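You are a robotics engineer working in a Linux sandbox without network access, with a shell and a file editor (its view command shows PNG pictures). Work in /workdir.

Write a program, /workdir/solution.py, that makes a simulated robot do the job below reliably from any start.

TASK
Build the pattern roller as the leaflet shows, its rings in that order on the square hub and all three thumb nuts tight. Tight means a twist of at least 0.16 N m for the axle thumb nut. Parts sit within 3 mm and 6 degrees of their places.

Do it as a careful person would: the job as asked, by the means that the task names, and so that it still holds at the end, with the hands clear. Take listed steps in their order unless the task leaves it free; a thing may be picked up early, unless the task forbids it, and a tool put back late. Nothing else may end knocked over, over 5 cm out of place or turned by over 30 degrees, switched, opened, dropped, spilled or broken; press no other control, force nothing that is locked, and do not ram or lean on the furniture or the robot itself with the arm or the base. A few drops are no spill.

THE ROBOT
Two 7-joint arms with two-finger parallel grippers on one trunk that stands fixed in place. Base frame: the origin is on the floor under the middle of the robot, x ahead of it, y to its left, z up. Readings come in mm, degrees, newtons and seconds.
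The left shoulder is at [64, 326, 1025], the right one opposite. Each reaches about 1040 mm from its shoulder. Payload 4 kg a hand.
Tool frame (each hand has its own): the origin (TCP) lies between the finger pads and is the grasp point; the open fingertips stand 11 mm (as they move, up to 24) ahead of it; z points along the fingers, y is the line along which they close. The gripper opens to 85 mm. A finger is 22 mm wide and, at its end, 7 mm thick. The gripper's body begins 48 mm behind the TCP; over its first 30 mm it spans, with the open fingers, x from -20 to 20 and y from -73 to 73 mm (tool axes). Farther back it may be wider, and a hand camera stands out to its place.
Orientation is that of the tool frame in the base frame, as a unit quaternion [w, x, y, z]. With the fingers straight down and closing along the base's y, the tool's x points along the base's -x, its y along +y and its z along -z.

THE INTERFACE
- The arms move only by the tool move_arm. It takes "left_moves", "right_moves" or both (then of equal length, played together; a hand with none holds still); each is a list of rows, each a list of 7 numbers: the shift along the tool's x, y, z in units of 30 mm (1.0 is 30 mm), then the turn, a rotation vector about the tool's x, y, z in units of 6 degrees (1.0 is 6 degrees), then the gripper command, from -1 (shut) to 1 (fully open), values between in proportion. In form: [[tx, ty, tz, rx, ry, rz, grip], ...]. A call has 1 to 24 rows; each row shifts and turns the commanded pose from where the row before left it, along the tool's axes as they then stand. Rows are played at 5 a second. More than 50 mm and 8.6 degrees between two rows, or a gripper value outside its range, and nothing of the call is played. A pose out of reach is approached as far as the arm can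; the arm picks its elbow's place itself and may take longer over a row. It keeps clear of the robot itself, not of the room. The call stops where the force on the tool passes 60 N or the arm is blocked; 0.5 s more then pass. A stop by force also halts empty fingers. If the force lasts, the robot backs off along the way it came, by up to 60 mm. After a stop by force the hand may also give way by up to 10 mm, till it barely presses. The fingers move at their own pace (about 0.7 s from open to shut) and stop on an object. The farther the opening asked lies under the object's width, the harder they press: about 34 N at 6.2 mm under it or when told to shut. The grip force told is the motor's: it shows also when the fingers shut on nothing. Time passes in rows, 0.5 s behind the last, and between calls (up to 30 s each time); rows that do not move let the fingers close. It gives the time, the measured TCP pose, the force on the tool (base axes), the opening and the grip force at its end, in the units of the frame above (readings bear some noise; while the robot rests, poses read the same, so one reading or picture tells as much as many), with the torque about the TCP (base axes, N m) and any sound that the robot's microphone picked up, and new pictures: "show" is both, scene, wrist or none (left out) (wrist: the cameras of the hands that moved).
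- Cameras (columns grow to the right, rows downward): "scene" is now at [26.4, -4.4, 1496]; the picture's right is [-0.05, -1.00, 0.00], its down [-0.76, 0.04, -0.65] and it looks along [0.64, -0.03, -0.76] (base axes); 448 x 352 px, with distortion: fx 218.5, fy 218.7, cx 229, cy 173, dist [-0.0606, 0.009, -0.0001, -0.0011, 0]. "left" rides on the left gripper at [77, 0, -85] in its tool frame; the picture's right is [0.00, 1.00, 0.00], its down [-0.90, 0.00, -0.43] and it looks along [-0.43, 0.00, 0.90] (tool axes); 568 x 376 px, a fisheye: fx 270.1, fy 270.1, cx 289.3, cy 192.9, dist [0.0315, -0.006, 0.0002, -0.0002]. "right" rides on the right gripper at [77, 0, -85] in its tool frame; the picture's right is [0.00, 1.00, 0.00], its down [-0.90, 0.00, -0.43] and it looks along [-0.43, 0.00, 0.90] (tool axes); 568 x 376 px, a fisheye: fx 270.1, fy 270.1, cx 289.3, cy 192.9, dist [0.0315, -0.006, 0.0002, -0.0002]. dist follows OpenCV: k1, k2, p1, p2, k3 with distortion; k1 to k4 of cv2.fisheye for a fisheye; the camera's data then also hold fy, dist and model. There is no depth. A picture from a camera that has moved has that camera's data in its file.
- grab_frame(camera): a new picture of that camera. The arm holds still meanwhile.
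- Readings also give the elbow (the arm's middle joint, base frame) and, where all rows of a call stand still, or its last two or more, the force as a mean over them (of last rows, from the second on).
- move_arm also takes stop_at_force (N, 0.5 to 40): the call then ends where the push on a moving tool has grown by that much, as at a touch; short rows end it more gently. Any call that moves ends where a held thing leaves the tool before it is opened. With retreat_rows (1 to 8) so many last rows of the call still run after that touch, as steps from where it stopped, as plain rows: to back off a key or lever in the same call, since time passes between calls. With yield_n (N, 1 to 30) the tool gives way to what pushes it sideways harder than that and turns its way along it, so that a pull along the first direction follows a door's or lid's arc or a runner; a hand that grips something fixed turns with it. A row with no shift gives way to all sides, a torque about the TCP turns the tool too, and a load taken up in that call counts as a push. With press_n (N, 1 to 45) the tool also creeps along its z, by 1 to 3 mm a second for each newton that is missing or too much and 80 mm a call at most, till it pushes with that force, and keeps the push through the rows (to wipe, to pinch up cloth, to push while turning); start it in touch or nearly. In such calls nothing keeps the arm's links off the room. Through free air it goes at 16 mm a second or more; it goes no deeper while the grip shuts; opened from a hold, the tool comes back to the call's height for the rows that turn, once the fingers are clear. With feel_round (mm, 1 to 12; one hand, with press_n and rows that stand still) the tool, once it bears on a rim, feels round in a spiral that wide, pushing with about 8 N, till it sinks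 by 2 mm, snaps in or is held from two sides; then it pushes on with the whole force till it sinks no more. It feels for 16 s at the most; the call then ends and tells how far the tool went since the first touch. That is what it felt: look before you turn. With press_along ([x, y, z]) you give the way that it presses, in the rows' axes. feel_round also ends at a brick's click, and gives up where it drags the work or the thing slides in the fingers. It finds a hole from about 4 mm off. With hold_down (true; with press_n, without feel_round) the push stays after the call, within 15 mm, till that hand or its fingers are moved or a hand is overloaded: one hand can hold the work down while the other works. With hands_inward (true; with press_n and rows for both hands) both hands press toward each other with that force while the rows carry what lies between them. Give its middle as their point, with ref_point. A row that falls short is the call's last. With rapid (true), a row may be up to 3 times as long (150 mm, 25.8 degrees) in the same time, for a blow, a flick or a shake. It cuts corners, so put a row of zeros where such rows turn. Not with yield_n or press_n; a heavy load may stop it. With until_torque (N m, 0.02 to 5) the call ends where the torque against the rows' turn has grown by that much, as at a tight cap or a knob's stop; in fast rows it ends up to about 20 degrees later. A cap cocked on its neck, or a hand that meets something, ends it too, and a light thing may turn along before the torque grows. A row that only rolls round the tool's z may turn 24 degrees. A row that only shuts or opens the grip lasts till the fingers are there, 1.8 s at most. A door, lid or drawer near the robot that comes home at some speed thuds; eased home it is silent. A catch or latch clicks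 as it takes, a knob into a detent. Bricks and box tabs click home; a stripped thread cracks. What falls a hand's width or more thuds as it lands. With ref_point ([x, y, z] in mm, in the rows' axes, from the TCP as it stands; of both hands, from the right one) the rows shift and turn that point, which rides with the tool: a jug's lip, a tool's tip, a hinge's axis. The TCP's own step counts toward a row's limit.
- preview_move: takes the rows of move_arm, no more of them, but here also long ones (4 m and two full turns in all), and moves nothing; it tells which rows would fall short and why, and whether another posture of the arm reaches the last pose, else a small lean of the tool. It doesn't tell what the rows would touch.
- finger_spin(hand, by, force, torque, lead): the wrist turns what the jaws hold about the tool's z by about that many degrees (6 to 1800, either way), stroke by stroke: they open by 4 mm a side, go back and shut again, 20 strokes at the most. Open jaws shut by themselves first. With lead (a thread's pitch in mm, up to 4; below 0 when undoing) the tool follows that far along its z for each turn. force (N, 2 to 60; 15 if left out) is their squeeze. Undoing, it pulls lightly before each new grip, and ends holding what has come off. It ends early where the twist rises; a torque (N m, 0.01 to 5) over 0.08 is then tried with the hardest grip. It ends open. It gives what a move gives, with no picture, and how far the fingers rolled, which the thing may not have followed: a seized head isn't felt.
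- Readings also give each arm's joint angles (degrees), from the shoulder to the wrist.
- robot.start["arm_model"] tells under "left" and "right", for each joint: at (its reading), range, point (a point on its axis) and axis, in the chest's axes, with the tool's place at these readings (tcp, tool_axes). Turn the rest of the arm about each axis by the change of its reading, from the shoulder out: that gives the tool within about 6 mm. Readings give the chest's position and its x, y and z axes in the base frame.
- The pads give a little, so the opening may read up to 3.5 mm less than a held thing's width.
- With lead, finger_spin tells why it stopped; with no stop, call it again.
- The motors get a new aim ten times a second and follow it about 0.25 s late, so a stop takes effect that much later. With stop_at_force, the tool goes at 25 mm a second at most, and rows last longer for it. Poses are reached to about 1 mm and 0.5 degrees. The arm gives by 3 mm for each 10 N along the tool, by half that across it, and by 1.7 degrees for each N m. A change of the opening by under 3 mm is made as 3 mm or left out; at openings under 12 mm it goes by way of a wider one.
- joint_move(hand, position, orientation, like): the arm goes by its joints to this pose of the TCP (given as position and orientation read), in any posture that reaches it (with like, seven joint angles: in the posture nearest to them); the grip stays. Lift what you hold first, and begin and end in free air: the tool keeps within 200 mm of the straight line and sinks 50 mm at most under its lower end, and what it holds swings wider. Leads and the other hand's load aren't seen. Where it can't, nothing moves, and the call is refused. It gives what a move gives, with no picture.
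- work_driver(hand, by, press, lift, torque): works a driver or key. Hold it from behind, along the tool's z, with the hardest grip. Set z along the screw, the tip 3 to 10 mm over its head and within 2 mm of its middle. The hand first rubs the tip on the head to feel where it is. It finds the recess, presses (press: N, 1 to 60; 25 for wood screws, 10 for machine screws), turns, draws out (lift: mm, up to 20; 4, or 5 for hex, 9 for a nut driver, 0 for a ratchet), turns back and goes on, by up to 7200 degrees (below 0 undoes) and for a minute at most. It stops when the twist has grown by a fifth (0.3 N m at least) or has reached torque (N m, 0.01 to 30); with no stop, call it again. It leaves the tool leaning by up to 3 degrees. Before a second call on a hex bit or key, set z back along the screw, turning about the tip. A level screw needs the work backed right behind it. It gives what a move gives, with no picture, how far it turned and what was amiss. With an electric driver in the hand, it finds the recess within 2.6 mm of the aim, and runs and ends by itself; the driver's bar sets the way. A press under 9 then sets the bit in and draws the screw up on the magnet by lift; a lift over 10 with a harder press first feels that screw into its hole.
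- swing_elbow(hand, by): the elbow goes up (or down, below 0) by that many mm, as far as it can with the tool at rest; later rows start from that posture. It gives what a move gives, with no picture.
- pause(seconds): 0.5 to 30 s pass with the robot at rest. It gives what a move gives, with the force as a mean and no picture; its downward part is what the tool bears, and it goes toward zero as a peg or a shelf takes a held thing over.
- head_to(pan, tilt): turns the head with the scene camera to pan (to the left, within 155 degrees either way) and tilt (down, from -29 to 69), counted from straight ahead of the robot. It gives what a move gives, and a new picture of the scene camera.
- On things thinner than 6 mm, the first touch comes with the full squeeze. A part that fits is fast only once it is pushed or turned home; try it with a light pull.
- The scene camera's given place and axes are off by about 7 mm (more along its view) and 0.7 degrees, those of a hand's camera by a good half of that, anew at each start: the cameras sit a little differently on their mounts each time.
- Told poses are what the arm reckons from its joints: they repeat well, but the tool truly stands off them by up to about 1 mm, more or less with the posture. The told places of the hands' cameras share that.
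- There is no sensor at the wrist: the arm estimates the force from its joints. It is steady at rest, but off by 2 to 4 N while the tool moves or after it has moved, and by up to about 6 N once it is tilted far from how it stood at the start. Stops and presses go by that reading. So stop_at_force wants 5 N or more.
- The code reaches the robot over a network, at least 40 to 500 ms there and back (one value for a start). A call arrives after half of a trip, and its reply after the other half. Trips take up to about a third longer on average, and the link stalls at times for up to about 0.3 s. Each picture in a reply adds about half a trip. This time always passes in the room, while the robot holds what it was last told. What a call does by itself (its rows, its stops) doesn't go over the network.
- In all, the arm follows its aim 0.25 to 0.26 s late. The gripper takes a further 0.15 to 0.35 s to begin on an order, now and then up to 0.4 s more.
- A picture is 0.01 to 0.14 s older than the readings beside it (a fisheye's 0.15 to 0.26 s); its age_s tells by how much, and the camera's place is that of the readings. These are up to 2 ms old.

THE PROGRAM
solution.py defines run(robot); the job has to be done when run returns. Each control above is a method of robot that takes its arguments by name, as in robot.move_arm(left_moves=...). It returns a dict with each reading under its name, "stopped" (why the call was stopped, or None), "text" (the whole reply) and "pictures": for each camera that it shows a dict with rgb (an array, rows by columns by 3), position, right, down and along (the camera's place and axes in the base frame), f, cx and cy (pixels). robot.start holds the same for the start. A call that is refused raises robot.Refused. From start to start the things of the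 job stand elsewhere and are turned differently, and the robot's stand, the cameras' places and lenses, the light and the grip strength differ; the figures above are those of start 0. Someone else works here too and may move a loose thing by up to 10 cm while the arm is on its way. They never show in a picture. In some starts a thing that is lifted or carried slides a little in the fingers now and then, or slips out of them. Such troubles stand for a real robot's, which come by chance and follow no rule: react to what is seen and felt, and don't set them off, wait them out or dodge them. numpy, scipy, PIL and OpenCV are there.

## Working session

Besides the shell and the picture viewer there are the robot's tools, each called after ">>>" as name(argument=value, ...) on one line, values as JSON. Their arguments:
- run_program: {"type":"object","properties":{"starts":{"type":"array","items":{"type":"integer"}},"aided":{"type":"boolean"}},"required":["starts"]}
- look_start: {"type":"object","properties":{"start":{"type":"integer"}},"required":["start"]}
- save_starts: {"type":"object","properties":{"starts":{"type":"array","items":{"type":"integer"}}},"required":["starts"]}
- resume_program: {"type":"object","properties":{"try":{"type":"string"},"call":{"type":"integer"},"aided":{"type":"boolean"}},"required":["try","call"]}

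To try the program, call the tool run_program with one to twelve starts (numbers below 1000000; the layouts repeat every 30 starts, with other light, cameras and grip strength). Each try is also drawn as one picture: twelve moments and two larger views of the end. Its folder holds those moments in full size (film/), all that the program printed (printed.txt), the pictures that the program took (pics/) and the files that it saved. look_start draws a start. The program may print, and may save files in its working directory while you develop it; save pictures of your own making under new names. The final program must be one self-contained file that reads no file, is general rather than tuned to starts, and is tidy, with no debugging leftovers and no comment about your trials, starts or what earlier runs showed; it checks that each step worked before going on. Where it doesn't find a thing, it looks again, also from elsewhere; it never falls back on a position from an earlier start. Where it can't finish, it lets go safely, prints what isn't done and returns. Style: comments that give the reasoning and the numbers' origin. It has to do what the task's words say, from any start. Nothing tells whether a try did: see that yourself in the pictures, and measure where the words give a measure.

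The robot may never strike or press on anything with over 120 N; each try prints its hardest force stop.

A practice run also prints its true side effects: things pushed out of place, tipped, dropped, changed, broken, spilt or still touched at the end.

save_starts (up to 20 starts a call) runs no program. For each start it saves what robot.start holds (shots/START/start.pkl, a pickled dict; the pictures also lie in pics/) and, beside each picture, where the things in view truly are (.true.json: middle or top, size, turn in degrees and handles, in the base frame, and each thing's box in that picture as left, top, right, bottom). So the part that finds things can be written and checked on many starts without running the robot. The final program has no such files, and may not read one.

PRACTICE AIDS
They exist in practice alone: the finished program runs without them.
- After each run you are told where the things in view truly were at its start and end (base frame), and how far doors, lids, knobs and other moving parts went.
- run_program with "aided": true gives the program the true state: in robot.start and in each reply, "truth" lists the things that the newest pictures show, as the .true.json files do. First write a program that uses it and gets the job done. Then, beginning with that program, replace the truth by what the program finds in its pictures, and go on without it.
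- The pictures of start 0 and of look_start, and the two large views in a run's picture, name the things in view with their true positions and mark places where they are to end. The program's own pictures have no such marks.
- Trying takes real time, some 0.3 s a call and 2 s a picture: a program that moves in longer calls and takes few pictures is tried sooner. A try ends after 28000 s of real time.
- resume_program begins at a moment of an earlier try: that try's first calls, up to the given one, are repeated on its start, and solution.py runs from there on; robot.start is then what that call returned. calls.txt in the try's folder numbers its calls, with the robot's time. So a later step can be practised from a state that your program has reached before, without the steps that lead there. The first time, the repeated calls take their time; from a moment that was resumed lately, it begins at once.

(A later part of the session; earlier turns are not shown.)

```bash
cd /workdir && cat src/20_cam.py src/32_bench.py src/34_grips.py src/36_steps.py src/dev_tail.py
```

```text
# ---------------------------------------------------------------- hand cameras

class View:
    """One fisheye picture with the camera's pose (x right, y down, z along).

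    told is the pose as the robot reckons it; mount is how the camera really sits off that.
    """

    def __init__(self, picture, gap, mount):
        self.rgb = np.asarray(picture["rgb"], np.float32)
        self.f = np.array([picture["f"], picture.get("fy", picture["f"])], float)
        self.centre = np.array([picture["cx"], picture["cy"]], float)
        self.dist = np.asarray(picture["dist"], float)
        u, _, v = np.linalg.svd(np.array([picture["right"], picture["down"], picture["along"]], float).T)
        self.told = pose(picture["position"], u @ v)
        self.smooth = cv2.GaussianBlur(self.rgb, (0, 0), 0.7)
        self.gap = gap
        self.remount(mount)

    def place(self, camera):
        self.pose, self.eye, self.back = camera, camera[:3, 3], inv(camera)

    def remount(self, mount):
        """Sets the camera's pose, and marks the pixels that are inside the lens's circle and beside the fingers."""
        self.place(self.told @ mount)
        free = np.zeros(self.rgb.shape[:2], np.uint8)
        cv2.circle(free, tuple(int(c) for c in self.centre), int(1.06 * self.f[0]), 1, -1)
        for solid in hand_solids(round(self.gap))[:11]:
            outline = self.pixels_of(apply(inv(CAMERA @ mount), solid.skin))
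            cv2.fillConvexPoly(free, cv2.convexHull(np.round(outline).astype(np.int32)), 0)
        free[:3] = free[-3:] = free[:, :3] = free[:, -3:] = 0
        self.free = cv2.erode(free, np.ones((3, 3), np.uint8)) > 0

    def stretch(self, angle):
        return 1 + np.polyval(np.r_[self.dist[3::-1], 0.0], angle * angle)

    def pixels_of(self, local):
        r = np.hypot(local[..., 0], local[..., 1]) + 1e-9
        angle = np.arctan2(r, local[..., 2])
        return self.centre + self.f * local[..., :2] * (angle * self.stretch(angle) / r)[..., None]

    def pixels(self, points):
        return self.pixels_of(apply(self.back, points))

    def rays(self, pixels):
        xy = (np.asarray(pixels, float) - self.centre) / self.f
        r = np.hypot(xy[..., 0], xy[..., 1]) + 1e-9
        angle = r
        for _ in range(6):
            angle = r / self.stretch(angle)
        local = np.concatenate([xy * (np.sin(angle) / r)[..., None], np.cos(angle)[..., None]], -1)
        return local @ self.pose[:3, :3].T

    def on_level(self, pixels, z):
        rays = self.rays(pixels)
        return self.eye + rays * ((z - self.eye[2]) / np.minimum(rays[..., 2:], -1e-3))

    @cached_property
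    def edge_maps(self):
        """For eight directions across an edge: how clearly one runs there, from 0 to 1."""
        dx, dy = (cv2.Sobel(self.smooth, -1, a, 1 - a, scale=1 / 8) for a in (1, 0))
        change = [np.linalg.norm(np.cos(a) * dx + np.sin(a) * dy, axis=2) for a in np.arange(8) * np.pi / 8]
        # Grain gives about 1.5 grey levels a pixel.
        clear = [np.maximum(change[k] - change[k - 4] - 1.5, 0) for k in range(8)]
        return np.array([cv2.GaussianBlur(c / (c + 4), (0, 0), 1.6) for c in clear], np.float32)

    def coloured(self, kind):
        tint = tints(self.smooth, self.white)
        return np.all((tint > kind.low) & (tint < kind.high), -1).astype(np.float32)

    def shows(self, pixels):
        return self.free.take(self.cells(pixels))

    def cells(self, pixels):
        rows, columns = self.free.shape
        return (np.clip(pixels[..., 1] + 0.5, 0, rows - 1).astype(int) * columns
                + np.clip(pixels[..., 0] + 0.5, 0, columns - 1).astype(int))


def sample(image, pixels):
    grid = np.asarray(pixels, np.float32).reshape(len(pixels), -1, 2)
    values = cv2.remap(image, grid, None, cv2.INTER_LINEAR, borderMode=cv2.BORDER_REPLICATE)
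    return values.reshape(pixels.shape[:-1] + image.shape[2:])


def edge_points(view, shape, relative, covers=()):
    """The shape's visible edge points, their pixels and their normals in the picture.

    relative is the shape's pose in the camera's frame; covers are (shape, pose) pairs, likewise.
    """
    index = shape.seen(inv(relative)[:3, 3])
    local = apply(relative, shape.points[index])
    pixels = view.pixels_of(local)
    along = view.pixels_of(local + 0.1 * shape.tangents[index] @ relative[:3, :3].T) - pixels
    length = np.linalg.norm(along, axis=1)
    # Edges that run nearly along the line of sight have no usable direction.
    keep = view.shows(pixels) & (length * np.linalg.norm(local, axis=1) > 0.03 * view.f[0])
    for other, place in covers:
        back = inv(place)
        keep &= ~other.hides(back[:3, 3], apply(back, local), 1.0)
    normals = along[keep][:, ::-1] * [1, -1] / length[keep, None]
    return index[keep], pixels[keep], normals


def edge_profile(view, pixels, normals, reach):
    """Colour change per pixel across each edge, at half-pixel steps within the reach."""
    steps = np.arange(-2 * round(reach) - 2, 2 * round(reach) + 3) * 0.5
    along = normals[:, ::-1] * [1, -1]
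    line = pixels[:, None] + steps[:, None] * normals[:, None]
    colour = sum(sample(view.smooth, line + k * along[:, None]) for k in (-1, 0, 1)) / 3
    return steps[1:-1], np.linalg.norm(colour[:, 2:] - colour[:, :-2], axis=2)


def find_edges(view, pixels, normals, reach):
    """Offset and strength of the most likely picture edge across each model edge point."""
    steps, change = edge_profile(view, pixels, normals, reach)
    middle = change[:, 1:-1]
    peak = (middle >= change[:, :-2]) & (middle > change[:, 2:])
    merit = peak * np.sqrt(middle) * np.exp(-0.5 * (steps[1:-1] / (0.7 * reach)) ** 2)
    best = merit.argmax(1) + 1
    rows = np.arange(len(best))
    a, b, c = change[rows, best - 1], change[rows, best], change[rows, best + 1]
    offset = steps[best] + 0.25 * np.clip((a - c) / np.minimum(a - 2 * b + c, -1e-6), -1, 1)
    return offset, np.where(merit.max(1) > 0, b, 0.0)


def fit_edges(layout, spread, reaches=(6, 4, 3, 2, 2), start=None):
    """Gauss-Newton fit of parameters x so that model edges lie on picture edges.

    layout(x) lists (view, shape, pose in the camera's frame, covers); spread is each parameter's
    prior standard deviation about zero. Returns x and its covariance.
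    """
    spread = np.asarray(spread, float)
    x = np.zeros(len(spread)) if start is None else np.array(start, float)
    information = np.diag(spread ** -2.0)
    for reach in reaches:
        now = layout(x)
        nudged = [layout(x + 0.01 * e) for e in np.eye(len(x))]
        slopes, offsets, weights = [], [], []
        for k, (view, shape, relative, covers) in enumerate(now):
            index, pixels, normals = edge_points(view, shape, relative, covers)
            if len(index) < 4:
                continue
            offset, strength = find_edges(view, pixels, normals, reach)
            moved = view.pixels_of(np.array([apply(n[k][2], n[k][1].points[index]) for n in nudged]))
            slopes.append(np.sum((moved - pixels) * normals, 2).T / 0.01)
            offsets.append(offset)
            # Grain alone gives changes of 2 to 3 grey levels a pixel; real edges count fully from 15.
            weights.append(np.clip((strength - 3) / 12, 0, 1))
        if not slopes:
            break
        J, r, w = np.vstack(slopes), np.concatenate(offsets), np.concatenate(weights)
        step = np.zeros(len(x))
        for width in np.geomspace(0.6 * reach, 0.2 * reach, 5):
            robust = w / (1 + ((r - J @ step) / width) ** 2) ** 2
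            information = (J.T * robust) @ J + np.diag(spread ** -2.0)
            step = np.linalg.solve(information, J.T @ (robust * r) - x / spread ** 2)
        x = x + step
    return x, np.linalg.inv(information)


def nudge(x):
    """A small motion: three shifts and a rotation vector."""
    return pose(x[:3], turn(x[3:6]))


def fit_pose(views, shape, rough, spread, covers=(), reaches=(6, 4, 3, 2, 2), axes=None):
    """The shape's pose that suits the pictures' edges, near the rough one.

    spread tells how far it may be off: along three axes (mm) and round them (degrees). These are
    the axes of the given pose, or else the base's through the shape's middle.
    """
    axes = pose(apply(rough, shape.middle)) if axes is None else axes
    free = np.flatnonzero(spread)

    def moved(x):
        change = np.zeros(6)
        change[free] = x
        return axes @ nudge(change) @ inv(axes) @ rough

    hidden = [[(other, view.back @ place) for other, place in covers] for view in views]

    def layout(x):
        place = moved(x)
        return [(view, shape, view.back @ place, cover) for view, cover in zip(views, hidden)]

    return moved(fit_edges(layout, np.array(spread, float)[free], reaches)[0])


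# ---------------------------------------------------------------- what is known of the bench

# Camera places, azimuths and leans of the left hand for a look over its half of the table; the right one mirrors them.
SURVEY = (((600, 470, 1030), 15, 35), ((740, 400, 1030), 0, 40), ((760, 200, 1030), -20, 35),
          ((660, 40, 1030), -45, 35), ((520, 120, 1020), -10, 50), ((560, 260, 1020), -55, 55),
          ((570, 330, 1080), 0, 30))


class Bench:
    """The boards, the loose parts, and the frame with what has been fitted to it."""

    def __init__(self):
        self.boards, self.leaflet, self.frame = [], None, None
        self.loose, self.fitted = [], []
        self.built = KINDS["frame"]
        self.failed_grips = []

    def add(self, part):
        """Notes a part as fitted (its pose is on the frame), and makes one shape of all that is built."""
        self.fitted.append(part)
        # The handle has play on its post, and the nuts move down theirs: these can't serve to find the frame.
        solids = [solid.moved(part.pose) for part in self.fitted for solid in part.kind.shape.solids
                  if part.kind.name not in ("handle", "nut")]
        self.built = Kind("frame", 1, (ANY,) * 3, (0,), 1, False, Shape(*SHAPES["frame"].solids, *solids))

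    def placed(self, *names):
        """The fitted parts of these kinds, at their poses in the room."""
        return [Part(part.kind, self.frame.pose @ part.pose) for part in self.fitted if part.kind.name in names]

    def parts(self):
        return self.loose + [self.frame] + self.placed(*KINDS)

    def obstacles(self, but):
        """Points on everything that a hand could meet, but this part."""
        points = [part.skin for part in self.parts() if part is not but]
        for board, fixtures in zip(self.boards, FIXTURES):
            points += [apply(board, fixtures.skin), apply(board, SHAPES["board"].points)]
        # The leaflet is 410 mm wide and leans back.
        across, up = np.meshgrid(np.arange(-216, 217, 12.0), np.arange(0, 330, 12.0))
        points.append(apply(self.leaflet, np.dstack([0.2 * up - 5, across, up]).reshape(-1, 3)))
        return np.vstack(points)

    def tops(self, but, grown=18):
        """A map of the greatest height within so many millimetres of each cell."""
        points, tops = self.obstacles(but), np.full(MAP_SIZE, BOARD, np.float32)
        np.maximum.at(tops, map_cells(points), points[:, 2])
        return cv2.dilate(tops, disc(2 * grown + 1))

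    @property
    def edge(self):
        """The table ends 38 mm before the boards do."""
        return (self.boards[0][0, 3] + self.boards[1][0, 3] - BOARD_SIZE[0]) / 2 - 38

    def resting_places(self, part, turns, xs, ys, outline, room_wanted):
        """For each turn of the part: its poses on level, free ground with its middle on a grid, and how cramped each is.

        outline holds the points, in the part's frame, that need the room.
        """
        shape, spots = part.kind.shape, np.dstack(np.meshgrid(xs, ys, [0.0])).reshape(-1, 1, 3)
        rooms = cv2.distanceTransform((self.tops(part, 0) < BOARD + 2).astype(np.uint8), cv2.DIST_L2, 5)
        for R in turns:
            feet = spots + (shape.corners - shape.middle) @ R.T
            low, high = ground(self.boards, feet, -8).min(1), ground(self.boards, feet, 8).max(1)
            room = lookup(rooms, spots + (outline - shape.middle) @ R.T).min(1)
            places = np.tile(pose(R=R), (len(spots), 1, 1))
            places[:, :3, 3] = spots[:, 0] - R @ shape.middle + np.outer(low - feet[0, :, 2].min(), EZ)
            free = (low == high) & (room > 12) & (feet[..., 0].min(1) > self.edge + 20)
            yield places[free], 3 * np.maximum(0, 1 - room[free] / room_wanted) ** 2


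# ---------------------------------------------------------------- choosing a grip

# The fingers come down on a part, and let go of it, this much wider than it is.
PLAY = 11


@lru_cache(None)
def hand_faces(gap):
    """All faces of the hand in one table. Only the pads are known to the millimetre: the rest is grown."""
    solids = hand_solids(gap)
    grown = [0, 0] + [1] * 8 + [3] * (len(solids) - 10)
    return (np.vstack([s.normals for s in solids]).T, np.concatenate([s.offsets + g for s, g in zip(solids, grown)]),
            np.cumsum([0] + [len(s.normals) for s in solids[:-1]]), np.vstack([s.corners for s in solids]),
            np.concatenate([[g] * len(s.corners) for s, g in zip(solids, grown)]))


def clearance(tool, width, points, boards=()):
    """How near the hand, open or round a thing of this width, comes to the points; 0 if it meets the ground."""
    local = apply(inv(tool), points)
    local = local[(np.abs(local - [20, 0, -160]) < [95, 88, 195]).all(1)]
    nearest = 10.0
    for gap in (round(width) + 3, round(width) + PLAY):
        normals, offsets, firsts, corners, grown = hand_faces(gap)
        corners = apply(tool, corners)
        if boards and (corners[:, 2] - 2 * grown - ground(boards, corners, 1.5)).min() < 0.8:
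            return 0.0
        nearest = np.maximum.reduceat(local @ normals - offsets, firsts, axis=1).min(initial=nearest)
    return nearest


ALL_ROUND, SQUARELY = range(0, 360, 15), range(0, 360, 90)
# Below 0 the camera is on the hand's low side. From both ends of a part, these go all the way round.
LEANS = (-75, -60, -45, -30, -15, 0, 12, 24, 35, 45, 55, 64, 72, 90)


def upward(tools):
    """The direction in the plane of the pads that is nearest to straight up."""
    closing = tools[..., :3, 1]
    up = EZ - closing[..., 2:] * closing
    return up / (np.linalg.norm(up, axis=-1, keepdims=True) + 1e-9)


class Hold:
    """Where a part may be held: faces this far apart that run from z0 to z1 along the z of place.

    Without azimuths it is round. below is how far the fingertips may reach past z0. lean is the best
    angle between fingers and bore: at 35 degrees the camera looks along it and the posts pass in front of the palm.
    """

    def __init__(self, name, width, z0, z1, azimuths=None, lean=35, place=np.eye(4), below=-2):
        self.name, self.width, self.z0, self.z1 = name, width, z0, z1
        self.azimuths, self.lean, self.place, self.below = azimuths, lean, place, below

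    @cached_property
    def tools(self):
        """Tool poses in the hold's frame that keep the hand off the rest of the part."""
        found, length, skin = [], self.z1 - self.z0, apply(inv(self.place), SHAPES[self.name].skin)
        for lean in LEANS:
            # The axis enters the pad at its tip; the more the hand leans, the nearer to its low corner.
            entry = np.array([-9.5 * np.clip(lean / 24, -1, 1), 0, tip_ahead(self.width) - max(0, abs(lean) - 45) / 4])
            for height in np.linspace(-self.below, 0.55 * length, 1 if length < 15 else 4):
                tool = shift(z=self.z0 + height) @ pose(R=leaning(0, lean)) @ shift(*-entry)
                for end in (np.eye(4), shift(z=self.z0 + self.z1) @ spin(180, EX)):
                    for azimuth in self.azimuths or [0]:
                        turned = end @ spin(azimuth) @ tool
                        if clearance(turned, self.width, skin) > 0.8:
                            found += [turned] if self.azimuths else [spin(a) @ turned for a in ALL_ROUND]
        return np.array(found)

    def grips(self, part):
        """Tool poses in the part's frame. Round holds are turned so that some of them close exactly level."""
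        twist = 0 if self.azimuths else heading((part.pose @ self.place)[2, :3])
        return self.place @ spin(twist) @ self.tools

    def backed_off(self, part, grips, boards):
        """The grips, each drawn up between the pads as far as it takes to keep the hand 1.2 mm off the ground."""
        tools, lift = part.pose @ grips, 0.0
        for gap in (round(self.width) + 3, round(self.width) + PLAY):
            corners, grown = hand_faces(gap)[3:]
            corners = corners @ tools[:, :3, :3].swapaxes(1, 2) + tools[:, None, :3, 3]
            lift = np.maximum(lift, (ground(boards, corners, 2.0) + 1.2 + 2 * grown - corners[..., 2]).max(1))
        up = upward(tools)
        tools[:, :3, 3] += up * (lift / np.maximum(up[:, 2], 0.1))[:, None]
        return inv(part.pose) @ tools

    def costs(self, grips, fitting):
        """Low for grips with much of the faces well within the pads, and with a good lean if the part is to be fitted."""
        line = apply(self.place, np.outer(np.arange(self.z0 + 0.5, self.z1), EZ))
        x, _, z = np.moveaxis((line - grips[:, None, :3, 3]) @ grips[:, :3, :3], -1, 0)
        back = tip_ahead(self.width) - z
        # A round part is touched along one line only; flat faces reach to both sides of it.
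        depth = np.minimum(11 - np.abs(x), np.minimum(back, 37.5 - back)) + (5 if self.azimuths else 0)
        contact = np.clip(depth / 3, 0, 1).sum(1)
        lean = np.degrees(np.arctan(-grips[:, 2, 0] / (grips[:, 2, 2] + 1e-9)))
        awkward = ((lean - self.lean) / 30) ** 2 + 8 * grips[:, 2, 1] ** 2
        cost = 2 * np.maximum(0, 1 - contact / min(14, len(line) - 3)) + awkward * (1 if fitting else 0.1)
        return np.where(contact > 2.5, cost, np.inf)


HOLDS = (
    # The frame's weight hangs to one side of its square post: the pads bear that only if they close that way.
    Hold("frame", 11.6, 60, 100, (90, 270), 25),
    Hold("sleeve", 26, 0, 35), Hold("bush", 17.8, 8, 21), Hold("bush", 28, 0, 8), Hold("hub", 20, 40, 100, SQUARELY),
    Hold("leaf", 57, 0, 24), Hold("flower", 57, 0, 28), Hold("spacer", 44, 0, 8), Hold("foam", 55, 38, 62),
    Hold("handle", 26, 0, 30, (0, 180)), Hold("handle", 29, 55, 90, lean=12, place=ALONG_HANDLE),
    Hold("plate", 28, 0, 6, (0, 180), 0, shift(22), below=5), Hold("nut", 27.4, 0, 14, lean=24))


class Plan:
    """Which arm takes a part, how, and in which of the allowed poses it leaves it."""

    def __init__(self, arm, hold, ideal, goal, cost):
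        self.arm, self.hold, self.ideal, self.goal, self.cost = arm, hold, ideal, goal, cost

    def tool(self, part, boards):
        """Where the hand must be to grip the part as it is now known to lie."""
        return part.pose @ self.hold.backed_off(part, self.ideal[None], boards)[0]


def best_plan(bench, arms, part, goals, fitting):
    """The easiest grip that has room both where the part lies and at one of the goals (pose, cost); or None."""
    places, extra = (np.array(column) for column in zip(*goals))
    points, known, best = bench.obstacles(part), {}, Plan(None, None, None, None, 14.0)

    def crowding(tool, width):
        key = (width, *np.round(tool[:3, 1:].ravel() * np.tile([50, 50, 2], 3)))
        if key not in known:
            room = clearance(tool, width, points, bench.boards)
            known[key] = np.inf if room < 0.8 else 2 * (max(0.0, 8 - room) / 7) ** 2
        return known[key]

    for arm, hold in ((arm, hold) for hold in HOLDS if hold.name == part.kind.name for arm in arms):
        ideal = hold.grips(part)
        ideal = ideal[np.isfinite(arm.strain(part.pose @ ideal)) & (np.abs((part.pose @ ideal)[:, 2, 1]) < 0.75)]
        grips = hold.backed_off(part, ideal, bench.boards)
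        taking, leaving = part.pose @ grips, places[:, None] @ grips
        again = sum(3.0 * (np.abs(taking - tool)[:, :3] < [0.4, 0.4, 0.4, 15]).all((1, 2))
                    for tool in bench.failed_grips)
        totals = hold.costs(grips, fitting) + again + arm.strain(taking) + arm.strain(leaving) + extra[:, None]
        # A hand that closes askew, at either end, comes near the ground and has to be slid off sideways.
        totals += 5 * (taking[:, 2, 1] ** 2 + leaving[..., 2, 1] ** 2)
        for goal, k in zip(*np.unravel_index(np.argsort(totals, axis=None), totals.shape)):
            if totals[goal, k] >= best.cost:
                break
            cost = totals[goal, k] + crowding(taking[k], hold.width)
            if cost < best.cost:
                cost += crowding(leaving[goal, k], hold.width)
            if cost < best.cost:
                best = Plan(arm, hold, ideal[k], places[goal], cost)
    return best if best.arm else None


# ---------------------------------------------------------------- the leaflet's steps

THREAD_TOP = 127.0
# A nut that is set on its thread catches there, six turns of 1.25 mm above the plate.
NUT_CAUGHT, NUT_HOME, PITCH = 118.5, 111.0, 1.25


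class Step:
    """One part on one post. seat is the height of its lower face on the frame when it is home.

    gates are the heights at which that face has to find its way over something: the thread's tip,
    the shoulder below it, the hub's top, a bush's neck or a neighbour. push (N) is what it may take on the
    way: the force reading wanders by 4 N, and the foam rubs on the bushes' necks.
    """

    def __init__(self, name, post, seat, gates, upside_down=False, push=7):
        self.kind, self.post, self.seat, self.upside_down = KINDS[name], post, seat, upside_down
        self.gates, self.push = (THREAD_TOP, *gates), push

    def __str__(self):
        return f"{self.kind.name} on the {('tie post', 'ring axle', 'foam axle')[POSTS.index(self.post)]} at {self.seat} mm"

    def seats(self):
        """All poses on the frame that count as home. Square parts keep square with the frame."""
        kind = self.kind
        over = shift(z=kind.height) @ spin(180, EX)
        ends = [np.eye(4), over] if kind.flips else [over] if self.upside_down else [np.eye(4)]
        yaws = {"handle": [180], "plate": [0]}.get(kind.name, SQUARELY if kind.fold else ALL_ROUND)
        return [shift(*self.post, self.seat) @ spin(yaw) @ end for yaw in yaws for end in ends]


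STEPS = (
    Step("sleeve", TIE, 5, [102]), Step("bush", FOAM_AXLE, 5, [104]), Step("hub", RING_AXLE, 5, [104]),
    Step("leaf", RING_AXLE, 9, [105]), Step("spacer", RING_AXLE, 33, [105]), Step("flower", RING_AXLE, 41, [105]),
    Step("spacer", RING_AXLE, 69, [105]), Step("leaf", RING_AXLE, 77, [105]),
    Step("foam", FOAM_AXLE, 13, [101, 26], push=14), Step("bush", FOAM_AXLE, 84, [104, 97], upside_down=True, push=10),
    Step("handle", TIE, 40, [102]), Step("sleeve", TIE, 70, [102]), Step("plate", TIE, 105, []),
    *[Step("nut", post, NUT_CAUGHT, []) for post in (FOAM_AXLE, RING_AXLE, TIE)])

import pickle,os,traceback
np.set_printoptions(precision=1,suppress=True,linewidth=200)
def desc(T): return f"az{heading(np.cross(EZ,T[:3,1])):.0f}/l{np.degrees(np.arctan2(T[2,0],-T[2,2])):.0f}"+(f"s{np.degrees(np.arcsin(T[2,1])):.0f}" if abs(T[2,1])>.1 else "")
class Log:
    def __init__(s,robot):
        s._r=robot; s.start=robot.start; s.Refused=robot.Refused; s.log=[]
    def __getattr__(s,n):
        f=getattr(s._r,n)
        def g(**k):
            r=f(**k); s.log.append((n,k,r)); return r
        return g
    def mark(s,t): s.log.append(('mark',t,None))
    def save(s): pickle.dump((s.start,s.log),open('log.pkl','wb'))
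def dump(j,tag):
    b=j.bench
    if not b.frame: return
    P=lambda L:[(p.kind.name,p.pose.copy()) for p in L]
    j.robot.mark(('state',tag,max(a.reply['time_s'] for a in j.arms),dict(boards=b.boards,leaflet=b.leaflet,frame=b.frame.pose.copy(),loose=P(b.loose),fitted=P(b.fitted),
        arms=[(a.mount,a.white,a.opening,a.in_hand,a.load and a.load.kind.name) for a in j.arms])))
def restore(j,run,tag):
    S=[k[3] for n,k,r in pickle.load(open(f'/workdir/runs/{run}/log.pkl','rb'))[1] if n=='mark' and k[0]=='state' and k[1]==tag][-1]
    b=j.bench; b.boards,b.leaflet,b.frame=S['boards'],S['leaflet'],Part(KINDS['frame'],S['frame']); b.loose=[Part(KINDS[n],p) for n,p in S['loose']]
    b.fitted=[Part(KINDS[n],p) for n,p in S['fitted']]
    if b.fitted: b.add(b.fitted.pop())
    for a,(m,w,o,h,l) in zip(j.arms,S['arms']):
        a.mount,a.white,a.opening,a.in_hand,a.load=m,w,o,h,l and Part(KINDS[l],np.eye(4)); a.held_gap=a.gap
def brief(a,tag=''):
    r=a.reply
    print(f"{tag} t={r['time_s']} p={a.pose[:3,3]} F={a.force} M={np.round(a.torque*1000)} gap={a.gap}",r['stopped'] or '', ' | '.join(l for l in r['text'].split('\n') if not l.startswith(('time_s','left','right','chest','head','stopped'))))
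def run(robot):
    import sys
    robot=Log(robot); out=sys.stdout; sys.stdout=open('notes.txt','w')
    try: main(robot)
    except Exception: print(traceback.format_exc()[-900:])
    finally:
        robot.save(); sys.stdout.close(); sys.stdout=out; print(''.join(open('notes.txt').readlines()[-TAIL:]))
```

```bash
cd /workdir && cat tro.sh mp.py rv.py ed.py; ls runs | tail -15; for s in 10 12; do echo == $s; sed -n '/STEP tighten/,$p' runs/025_start$s/notes.txt | cut -c1-230; done
```

```text
#!/bin/sh
for d in $(ls -d runs/$1_* | sort -t t -k3 -n); do echo "== $d $(tail -n1 $d/notes.txt | cut -c1-40)"; sed 's/; the commanded.*//' $d/notes.txt | awk '/STEP/{s=$5" "$(NF-1)} /TROUBLE|refused/{print "["s"] " substr($0,1,130)}'; done
# mp.py RUN:t RUN:t ... -> pictures nearest to these times
from rv import *
ims=[]
for a in sys.argv[1:]:
    r,t=a.split(':'); r=r.replace('s','_start'); P=pics(r)
    for tt in t.split(','):
        t1,h,p,_=min(P,key=lambda e:abs(e[0]-float(tt)))
        ims.append(cv2.putText(np.ascontiguousarray(p['rgb'][20:,84:484,::-1]),f'{r[4:]} {t1:.0f} {h}',(4,16),0,.55,(0,0,255),2))
sheet(ims,min(3,len(ims)),'v/s.png')
from lib import *
def log_of(run): return pickle.load(open(f'runs/{run}/log.pkl','rb'))[1]
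def pics(run):
    out=[];t=0
    for n,k,r in log_of(run):
        if n=='mark': continue
        t=r.get('time_s',t); out+=[(t,h,p,r) for h,p in r.get('pictures',{}).items()]
    return out
def calls(run,t0,t1):
    for n,k,r in log_of(run):
        if n!='mark' and t0<=r.get('time_s',-1)<=t1:
            h=k.get('hand') or ('left' if 'left_moves' in k else 'right')
            print(r['time_s'],n,h,len(k.get(h+'_moves',[])),np.array(r[h+'_position']),'gap',r[h+'_finger_gap'],r[h+'_grip_force'],'F',np.array(r[h+'_ft_force']),'J',np.round(r[h+'_joint angles']).astype(int),' | '.join(l for l in r['text'].split('\n') if not l.startswith(('time_s','left','right','chest','head')))[:200])
if __name__=='__main__':
    run,t0,t1=sys.argv[1],float(sys.argv[2]),float(sys.argv[3])
    if 'q' not in sys.argv: calls(run,t0,t1)
    ims=[cv2.putText(np.ascontiguousarray(p['rgb'][40:,84:484,::-1]),f'{t:.0f} {h}',(4,16),0,.55,(0,0,255),2) for t,h,p,r in pics(run) if t0<=t<=t1]
    if ims: sheet(ims,min(3,len(ims)),'v/s.png')
def state_of(run,t=1e9):
    S=[k for n,k,r in log_of(run) if n=='mark' and k[0]=='state']
    return ([k for k in S if k[2]<=t] or S[:1])[-1][3]
def view_at(run,t):
    t1,h,p,r=min(pics(run),key=lambda e:abs(e[0]-t)); m,w=state_of(run,t)['arms'][h=='right'][:2]
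    v=View(p,r[h+'_finger_gap'],m); v.white=w; q=r[h+'_orientation']
    v.tool=pose(r[h+'_position'],Rotation.from_quat([*q[1:],q[0]]).as_matrix()); return v
def truth_of(start):
    import json,glob
    T={}
    for f in glob.glob(f'shots/{start%30}/pics/*.true.json'):
        J=json.load(open(f))
        for t in (J if isinstance(J,list) else J.get('things',J.get('truth',[]))): T[(t['name'],tuple(t['centre']))]=t
    return list(T.values())
def sub(f,a,b):
    f='src/'+f+'.py'; s=open(f).read(); assert s.count(a)==1,(f,s.count(a),a); open(f,'w').write(s.replace(a,b))
def between(f,a,b,new):
    f='src/'+f+'.py'; s=open(f).read(); i=s.index(a); k=s.index(b,i) if b else len(s); open(f,'w').write(s[:i]+new+s[k:])
024_start29
024_start8
024_start9
025_start1
025_start10
025_start12
025_start13
025_start16
025_start20
025_start24
025_start25
025_start27
025_start4
025_start6
025_start7
== 10
1104 STEP tighten the three nuts
1113   frame s0.78 [0.4 0.8 0.4] 60.3
1115   frame s0.78 [ 0. -0. -0.] 60.3
1120  handle gap 29.2 F[-2.4  1.5 -0.7] J[  12.2   59.3   17.   126.1 -121.3   78.5  175.7]
1123   frame s0.78 [-3.   0.6  0.3] 60.1
1123   misfit nut s0.75 dz 8.3 yaw 0.0
spin z-3.1 R F[-2.6  1.6  0.3] t=1188.5 p=[639.3  33.6 882.1] F=[ 2.1 -0.3 -1.4] M=[   0.  200. -130.] gap=41.0  fingers rolled: 870.0 | strokes: 6
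1194   frame s0.79 [ 1.  -0.1 -0. ] 60.5
1194   misfit nut s0.67 dz 5.4 yaw 0.0
spin z-2.7 R F[-2.2  1.7  0.1] t=1260.0 p=[639.7  33.9 879.6] F=[ 0.6 -0.1 -1.4] M=[-230.  240.  -20.] gap=41.0  fingers rolled: 890.0 | strokes: 6
1267   frame s0.79 [ 0.6  0.  -0.1] 60.5
1267   misfit nut s0.67 dz 2.5 yaw 0.0
spin z-1.7 R F[-1.2  2.5 -0.6] t=1311.6 p=[640.1  32.9 877.6] F=[ 1.  -0.7 -0.7] M=[ 110.  140. -190.] gap=41.0 the twist at the wrist rose to the torque asked for fingers rolled: 389.0 | strokes: 5
1314   frame s0.81 [ 0.4 -0.2 -0.2] 60.0
1314   misfit nut s0.57 dz 0.9 yaw 0.0
spin z-0.5 R F[-0.4  0.9  0.7] t=1329.6 p=[639.   33.3 877. ] F=[0.8 0.4 1.4] M=[-260.   50.    0.] gap=41.0 the twist at the wrist rose to the torque asked for fingers rolled: 2.0 | strokes: 2
1332   frame s0.81 [0.1 0.1 0.2] 58.6
1332   misfit nut s0.59 dz 0.9 yaw 0.0
1335   frame s0.80 [ 0.1  0.2 -0.9] 58.5
1335   misfit nut s0.73 dz 9.0 yaw 0.0
spin z-2.8 R F[-0.2  1.5  0.2] t=1400.9 p=[591.9  61.1 882.1] F=[ 1.7 -1.6 -0.5] M=[120. 400. -30.] gap=41.8  fingers rolled: 900.0 | strokes: 6
1424   frame s0.78 [-0.2 -0.  -0.2] 58.6
1424   misfit nut s0.75 dz 6.1 yaw 0.0
spin z-2.8 R F[-0.4  2.   0.2] t=1489.3 p=[592.   61.3 879. ] F=[ 0.9 -1.1 -0.7] M=[150. 260.  90.] gap=41.0  fingers rolled: 900.0 | strokes: 6
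1512   frame s0.78 [-0.  -0.1 -0.2] 58.7
1512   misfit nut s0.58 dz 3.4 yaw 0.0
spin z-1.9 R F[-1.6  1.7 -2.1] t=1545.8 p=[592.5  62.8 877.1] F=[ 1.  -0.7 -0.5] M=[  60.  140. -120.] gap=41.0 the twist at the wrist rose to the torque asked for fingers rolled: 332.0 | strokes: 4
1551   frame s0.77 [-0.   0.1 -0.3] 58.8
1551   misfit nut s0.69 dz 2.2 yaw 0.0
spin z0.6 R F[-1.7  1.1 -0.3] t=1565.0 p=[591.9  62.4 878.1] F=[ 1.1 -2.3 -0.7] M=[150. 270. -90.] gap=42.1 the twist at the wrist rose to the torque asked for fingers rolled: 2.0 | strokes: 2
1567   frame s0.78 [ 0.3 -0.3  0.1] 57.9
1567   misfit nut s0.55 dz 2.5 yaw 0.0
spin z-0.2 R F[-1.3  2.4 -1.2] t=1581.9 p=[593.6  62.  877.7] F=[ 0.  -0.9  0.7] M=[-50. 110. -40.] gap=41.8 the twist at the wrist rose to the torque asked for fingers rolled: 2.0 | strokes: 2
1584   frame s0.77 [-0.1 -0.1 -0. ] 56.9
1584   misfit nut s0.54 dz 2.7 yaw 0.0
spin z-0.0 R F[-0.5  2.  -0.2] t=1598.5 p=[594.1  61.5 878. ] F=[ 0.2 -0.4  0.5] M=[ 30. 270.  30.] gap=41.8 the twist at the wrist rose to the torque asked for fingers rolled: 1.0 | strokes: 2
1601   frame s0.78 [-0.3  0.4 -0.1] 55.0
1601   misfit nut s0.68 dz 2.1 yaw 0.0
spin z-0.0 R F[-0.7  2.8  1. ] t=1615.3 p=[595.3  61.4 877.3] F=[-0.1 -1.7 -0.4] M=[-10. -90. -10.] gap=41.0 the twist at the wrist rose to the torque asked for fingers rolled: 0.0 | strokes: 2
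1618   frame s0.78 [0.1 0.  0.1] 53.7
1618   misfit nut s0.45 dz 2.3 yaw 0.0
spin z1.0 R F[-0.1  3.   1.4] t=1632.2 p=[596.3  61.1 878.6] F=[ 0.3 -0.9 -1.6] M=[-20. 140. -50.] gap=41.0 the twist at the wrist rose to the torque asked for fingers rolled: 1.0 | strokes: 2
1634   frame s0.78 [ 0.5 -0.4 -0.2] 53.5
1634   misfit nut s0.63 dz 2.5 yaw 0.0
spin z1.0 R F[0.1 3.2 1.4] t=1648.6 p=[596.9  60.8 878.6] F=[ 1.8  0.7 -0.2] M=[-290.  120. -110.] gap=41.0 the twist at the wrist rose to the torque asked for fingers rolled: 1.0 | strokes: 2
1649 TROUBLE a nut doesn't get tight
1702 stock 0.60
1708   frame s0.78 [ 1.2 -1.3  0.4] 54.0
1710   frame s0.78 [-0.1  0.1 -0.2] 54.0
1715  handle gap 28.8 F[-1.   1.7 -1. ] J[  37.2   70.4   45.8  132.3 -135.4  102.6  157.5]
1719   frame s0.81 [-2.6  1.9 -0.9] 53.7
1719   misfit nut s0.59 dz 1.8 yaw 0.0
spin z0.7 R F[-0.1  0.1 -1.5] t=1734.4 p=[597.3  60.6 878.6] F=[ 0.6 -1.7 -0.9] M=[240. 210.  10.] gap=41.0 the twist at the wrist rose to the torque asked for fingers rolled: 2.0 | strokes: 2
1736   frame s0.76 [ 0.3 -0.9 -0.6] 52.2
1736   misfit nut s0.64 dz 2.1 yaw 0.0
spin z0.4 R F[-0.6  2.   0.2] t=1751.0 p=[600.   59.7 878. ] F=[0.9 1.  0.1] M=[-170.  250.   30.] gap=41.0 the twist at the wrist rose to the torque asked for fingers rolled: 1.0 | strokes: 2
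1753   frame s0.76 [0.2 0.2 0.3] 51.3
1753   misfit nut s0.64 dz 1.9 yaw 0.0
1756   frame s0.74 [-0.2  0.5  0.6] 50.9
1756   misfit nut s0.73 dz 7.2 yaw 0.0
spin z-2.4 R F[-0.2  3.3 -0.3] t=1829.2 p=[584.5 -10.1 881.1] F=[ 2.2  0.1 -0.1] M=[-40. 390. -60.] gap=41.8  fingers rolled: 1030.0 | strokes: 6
1852   frame s0.76 [ 0.7 -0.9  0.2] 51.4
1852   misfit nut s0.68 dz 4.1 yaw 0.0
spin z-2.8 R F[-0.2  3.2 -0.5] t=1917.8 p=[585.6 -10.6 877.8] F=[ 1.3 -0.4  0.7] M=[ -40.  200. -250.] gap=41.8  fingers rolled: 900.0 | strokes: 6
1943   frame s0.76 [0.2 0.4 0.3] 51.4
1943   misfit nut s0.70 dz 1.3 yaw 0.0
spin z-1.1 R F[0.9 2.5 1.3] t=1973.5 p=[584.9 -10.6 877. ] F=[ 2.7 -0.7  0.6] M=[-260.  510.  -60.] gap=41.0 the twist at the wrist rose to the torque asked for fingers rolled: 218.0 | strokes: 4
1976   frame s0.75 [ 0.9 -0.7  0. ] 47.6
1976   misfit nut s0.71 dz 0.1 yaw 0.0
spin z0.6 R F[-0.9  2.   0.9] t=1991.1 p=[584.6 -10.3 877.5] F=[ 1.3 -0.5 -0.6] M=[100. 280.  30.] gap=42.5 the twist at the wrist rose to the torque asked for fingers rolled: 12.0 | strokes: 2
1993   frame s0.76 [-0.7 -0.   0.2] 49.8
1993   misfit nut s0.75 dz 0.1 yaw 0.0
1997 STEP set the handle square
2003   frame s0.77 [ 2.3 -1.5  0.1] 50.0
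2005   frame s0.78 [ 0.2 -0.3 -0.1] 50.1
2010  handle gap 28.8 F[-0.4  3.  -1.4] J[  39.4   70.8   44.6  135.1 -141.   102.7  156.1]
2014   frame s0.78 [-0.1 -0.   0.4] 50.2
2014   misfit handle s0.72 dz -0.8 yaw 0.7
The roller is built and its three nuts are tight.
== 12
667 STEP tighten the three nuts
675   frame s0.79 [0.6 0.8 0.6] 58.2
678   frame s0.78 [ 0.1 -0.2  0.4] 58.1
682  handle gap 28.8 F[ 1.   2.6 -1.5] J[-49.   88.4 -64.9 123.9  -4.7 -17.8 100.3]
685   frame s0.77 [-2.3  0.   0.3] 57.7
685   misfit nut s0.63 dz 8.3 yaw 0.0
spin z-4.3 R F[ 1.1  3.2 -1.2] t=750.9 p=[651.7  -9.6 881.3] F=[-0.4  1.5  0. ] M=[ 10. -60. 120.] gap=41.0  fingers rolled: 890.0 | strokes: 6
758   frame s0.79 [-0.3 -0.3 -0.4] 57.6
758   misfit nut s0.67 dz 5.3 yaw 0.0
spin z-2.3 R F[ 1.   2.9 -1.4] t=823.0 p=[651.9  -9.9 879.8] F=[-0.4 -0.7  0.3] M=[210.  20.  60.] gap=41.8  fingers rolled: 890.0 | strokes: 6
830   frame s0.78 [ 0.3  0.2 -0. ] 57.5
830   misfit nut s0.65 dz 2.7 yaw 0.0
spin z0.0 R F[ 2.1  1.9 -0.7] t=872.8 p=[652.  -11.  879.6] F=[-1.  -1.2  0. ] M=[160. -60.  50.] gap=42.1 the twist at the wrist rose to the torque asked for fingers rolled: 363.0 | strokes: 5
875   frame s0.79 [ 0.8 -0.5  0.1] 58.2
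875   misfit nut s0.61 dz 1.2 yaw 0.0
spin z0.9 R F[ 2.5  2.5 -1.7] t=888.8 p=[651.5  -9.5 879. ] F=[-0.7 -0.3  1.5] M=[130. -30. 100.] gap=41.8 the twist at the wrist rose to the torque asked for fingers rolled: 2.0 | strokes: 2
891   frame s0.79 [ 0.1  0.3 -0.1] 56.8
891   misfit nut s0.60 dz 1.2 yaw 0.0
893   frame s0.75 [-0.4  0.3 -1.4] 56.5
893   misfit nut s0.73 dz 9.7 yaw 0.0
spin z-2.1 R F[ 1.8  2.2 -1.6] t=958.1 p=[604.4  20.4 883. ] F=[-0.6 -1.2  1.3] M=[190.   0.  90.] gap=41.0  fingers rolled: 900.0 | strokes: 6
981   frame s0.77 [-0.1  0.4  0.2] 56.3
981   misfit nut s0.71 dz 6.8 yaw 0.0
spin z-3.4 R F[ 1.5  1.7 -1.5] t=1046.9 p=[603.7  20.6 879. ] F=[-0.9 -1.2  0.8] M=[280.  30. 130.] gap=41.0  fingers rolled: 900.0 | strokes: 6
1054   frame s0.77 [-0.  -0.2 -0.1] 56.5
1054   misfit nut s0.68 dz 3.5 yaw 0.0
spin z-1.1 R F[1.8 0.2 0.9] t=1087.0 p=[604.4  21.2 877.9] F=[-0.5 -0.3  0.6] M=[130.  90. 250.] gap=41.0 the twist at the wrist rose to the torque asked for fingers rolled: 322.0 | strokes: 4
1092   frame s0.75 [ 0.2 -0.2 -0.1] 58.0
1092   misfit nut s0.70 dz 2.8 yaw 0.0
spin z0.2 R F[3.2 4.3 1.5] t=1106.1 p=[603.1  21.9 878.4] F=[-1.6 -1.5  0.2] M=[ 390. -120.   10.] gap=41.0 the twist at the wrist rose to the torque asked for fingers rolled: 2.0 | strokes: 2
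1108   frame s0.77 [-0.2 -0.2 -0.1] 56.0
1108   misfit nut s0.68 dz 2.5 yaw 0.0
spin z0.3 R F[-0.4  3.  -0.9] t=1122.0 p=[605.1  20.8 878.1] F=[ 0.2 -0.9  1.4] M=[260.  60.  70.] gap=41.0 the twist at the wrist rose to the torque asked for fingers rolled: 2.0 | strokes: 2
1124   frame s0.74 [-0.1 -0.1 -0. ] 55.2
1124   misfit nut s0.69 dz 2.5 yaw 0.0
spin z-0.3 R F[-0.3  1.7  1.6] t=1137.5 p=[605.5  21.1 877.5] F=[-0.2 -0.8  1.7] M=[260.   0.  10.] gap=41.0 the twist at the wrist rose to the torque asked for fingers rolled: 1.0 | strokes: 2
1139   frame s0.76 [-0.3 -0.1 -0.1] 54.3
1139   misfit nut s0.69 dz 2.5 yaw 0.0
spin z0.4 R F[0.7 1.6 0.5] t=1153.4 p=[606.9  20.5 878.1] F=[-0.6 -0.3  1.3] M=[ 70. -30.  60.] gap=41.0 the twist at the wrist rose to the torque asked for fingers rolled: 2.0 | strokes: 2
1155   frame s0.75 [0.2 0.5 0.1] 54.3
1155   misfit nut s0.71 dz 2.7 yaw 0.0
spin z0.7 R F[0.9 3.6 1.2] t=1169.3 p=[607.2  21.  878.7] F=[-1.4 -2.3  1.1] M=[310. -90.  50.] gap=41.0 the twist at the wrist rose to the torque asked for fingers rolled: 2.0 | strokes: 2
1171   frame s0.77 [-0.1 -0.   0.2] 53.8
1171   misfit nut s0.70 dz 2.5 yaw 0.0
spin z-0.2 R F[ 1.9  2.5 -0.2] t=1185.0 p=[606.8  20.3 877.7] F=[ 0.  -2.6  0.8] M=[460.  90.  70.] gap=41.0 the twist at the wrist rose to the torque asked for fingers rolled: 2.0 | strokes: 2
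1185 TROUBLE a nut doesn't get tight
1232 stock 0.58
1238   frame s0.76 [ 0.6  0.1 -0.1] 54.4
1240   frame s0.76 [0.3 0.3 0.2] 54.2
1244  handle gap 28.8 F[-0.3  1.1 -0.8] J[-33.8  70.  -40.1 128.   42.1 -38.4  39.2]
1248   frame s0.76 [-2.5 -0.2 -0.5] 53.9
1248   misfit nut s0.70 dz 2.1 yaw 0.0
spin z0.0 R F[ 0.8  4.5 -1. ] t=1262.4 p=[606.9  21.2 878.3] F=[ 0.  -2.  -0.2] M=[340. -10. 110.] gap=41.0 the twist at the wrist rose to the torque asked for fingers rolled: 2.0 | strokes: 2
1264   frame s0.75 [ 0.7 -0.7 -0.6] 52.8
1264   misfit nut s0.70 dz 2.3 yaw 0.0
spin z0.4 R F[ 1.   2.2 -1.8] t=1278.7 p=[609.4  19.7 878.3] F=[-0.5 -2.1  1.5] M=[360.  20. 100.] gap=41.0 the twist at the wrist rose to the torque asked for fingers rolled: 2.0 | strokes: 2
1281   frame s0.73 [ 0.1 -0.5 -0.2] 52.0
1281   misfit nut s0.70 dz 2.6 yaw 0.0
spin z-0.2 R F[1.2 1.  0.5] t=1295.6 p=[610.   18.7 877.8] F=[-0.3 -1.7  0.6] M=[250. -80. 130.] gap=41.0 the twist at the wrist rose to the torque asked for fingers rolled: 2.0 | strokes: 2
1297   frame s0.72 [-0.2 -0.2  0.2] 51.2
1297   misfit nut s0.66 dz 2.6 yaw 0.0
spin z0.2 R F[-0.2  0.3  1.3] t=1311.3 p=[610.1  18.8 878.4] F=[-0.2 -1.2  0.2] M=[240. 100.   0.] gap=41.0 the twist at the wrist rose to the torque asked for fingers rolled: 2.0 | strokes: 2
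1313   frame s0.72 [ 0.2  0.  -0.1] 50.9
1313   misfit nut s0.65 dz 2.5 yaw 0.0
spin z0.8 R F[-0.7  0.9  1.5] t=1327.2 p=[611.2  18.2 878.8] F=[ 0.5 -1.9  0.7] M=[360. 170.  40.] gap=41.0 the twist at the wrist rose to the torque asked for fingers rolled: 2.0 | strokes: 2
1329   frame s0.72 [ 0.3 -0.2  0.1] 50.6
1329   misfit nut s0.64 dz 2.7 yaw 0.0
spin z0.3 R F[-0.8  1.4  0.8] t=1343.7 p=[613.1  17.6 878.5] F=[-1.3 -1.4  0.7] M=[ 240. -180.   20.] gap=41.0 the twist at the wrist rose to the torque asked for fingers rolled: 2.0 | strokes: 2
1346   frame s0.74 [-0.2  0.1  0. ] 50.5
1346   misfit nut s0.63 dz 2.7 yaw 0.0
spin z0.2 R F[0.3 0.7 1.6] t=1359.8 p=[612.4  18.4 878.4] F=[ 0.5 -0.9  0.2] M=[130. 290.   0.] gap=41.0 the twist at the wrist rose to the torque asked for fingers rolled: 2.0 | strokes: 2
1362   frame s0.72 [-0.  -0.1 -0.1] 50.5
1362   misfit nut s0.65 dz 2.7 yaw 0.0
spin z-0.6 R F[0.2 1.4 0.6] t=1376.1 p=[611.9  18.1 877.5] F=[ 0.  -1.5  2.3] M=[200. 210. 160.] gap=41.0 the twist at the wrist rose to the torque asked for fingers rolled: 2.0 | strokes: 2
1378   frame s0.75 [-0.3  0.5  0.1] 50.0
1378   misfit nut s0.63 dz 2.7 yaw 0.0
spin z-1.6 R F[1.1 2.1 0.6] t=1392.9 p=[612.   18.1 876.5] F=[ 0.5 -1.4 -0.1] M=[360. 220. 200.] gap=41.0 the twist at the wrist rose to the torque asked for fingers rolled: 2.0 | strokes: 2
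1393 TROUBLE a nut doesn't get tight
1451 stock 0.60
1465   frame s0.78 [0.8 0.6 0.2] 50.7
1467   frame s0.77 [ 0.1 -0.1  0.1] 50.7
1471  handle gap 28.8 F[2.2 1.8 0.5] J[-29.5  68.1 -35.8 130.9  38.4 -46.2  38.5]
1475   frame s0.74 [-2.8  1.  -0.4] 50.1
1475   misfit nut s0.50 dz 1.2 yaw 0.0
spin z0.8 R F[0.4 0.1 1. ] t=1489.6 p=[612.7  17.5 878.4] F=[ 0.9 -0.4  0.7] M=[180. 140.  20.] gap=41.0 the twist at the wrist rose to the torque asked for fingers rolled: 2.0 | strokes: 2
1492   frame s0.74 [ 1.1 -1.5 -0.3] 49.9
1492   misfit nut s0.54 dz 1.1 yaw 0.0
spin z-0.4 R F[0.3 1.3 0.7] t=1506.1 p=[614.8  17.  876.9] F=[-1.3 -0.6  1.8] M=[ 250. -110.  -20.] gap=41.0 the twist at the wrist rose to the torque asked for fingers rolled: 2.0 | strokes: 2
1508   frame s0.73 [-0.5  0.5  0.1] 48.2
1508   misfit nut s0.50 dz 1.7 yaw 0.0
1510   frame s0.73 [-0.2 -0.1  0.6] 48.1
1510   misfit nut s0.68 dz 7.5 yaw 0.0
spin z-4.0 R F[0.7 2.8 0. ] t=1578.8 p=[595.6 -52.6 880.3] F=[ 0.3 -0.9  2.1] M=[280. 120. 100.] gap=41.0  fingers rolled: 1030.0 | strokes: 6
1604   frame s0.74 [ 0.5  0.  -0.3] 48.2
1604   misfit nut s0.69 dz 4.1 yaw 0.0
spin z-3.3 R F[0.8 2.9 0.3] t=1669.1 p=[595.9 -52.8 877.3] F=[-1.9 -0.5  0.7] M=[ 140. -130.    0.] gap=41.8  fingers rolled: 890.0 | strokes: 6
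1676   frame s0.76 [-0.1 -0.1 -0.1] 48.1
1676   misfit nut s0.67 dz 1.0 yaw 0.0
spin z-1.6 R F[0.8 2.6 1.7] t=1706.7 p=[595.8 -53.  875.8] F=[-1.6 -0.6  0.6] M=[ 130. -180.  170.] gap=40.7 the twist at the wrist rose to the torque asked for fingers rolled: 235.0 | strokes: 4
1708   frame s0.73 [ 0.1 -0.4 -0. ] 46.4
1708   misfit nut s0.75 dz -0.2 yaw 0.0
spin z-0.1 R F[0.6 3.  1.5] t=1722.7 p=[594.3 -51.1 876.2] F=[-2.2 -2.   0.9] M=[ 400. -200.   40.] gap=40.7 the twist at the wrist rose to the torque asked for fingers rolled: 1.0 | strokes: 2
1724   frame s0.72 [ 0.5 -0.3  0.2] 45.6
1724   misfit nut s0.75 dz 0.2 yaw 0.0
1728 STEP set the handle square
1733   frame s0.76 [2.6 0.  0.6] 46.1
1735   frame s0.76 [-0.   0.  -0.2] 46.1
1740  handle gap 28.8 F[ 2.7  1.5 -0.6] J[-23.8  67.8 -32.6 135.   31.1 -56.7  39.5]
1743   frame s0.80 [-0.3 -0.1  0.5] 46.3
1743   misfit handle s0.72 dz -0.7 yaw -0.1
The roller is built and its three nuts are tight.
```

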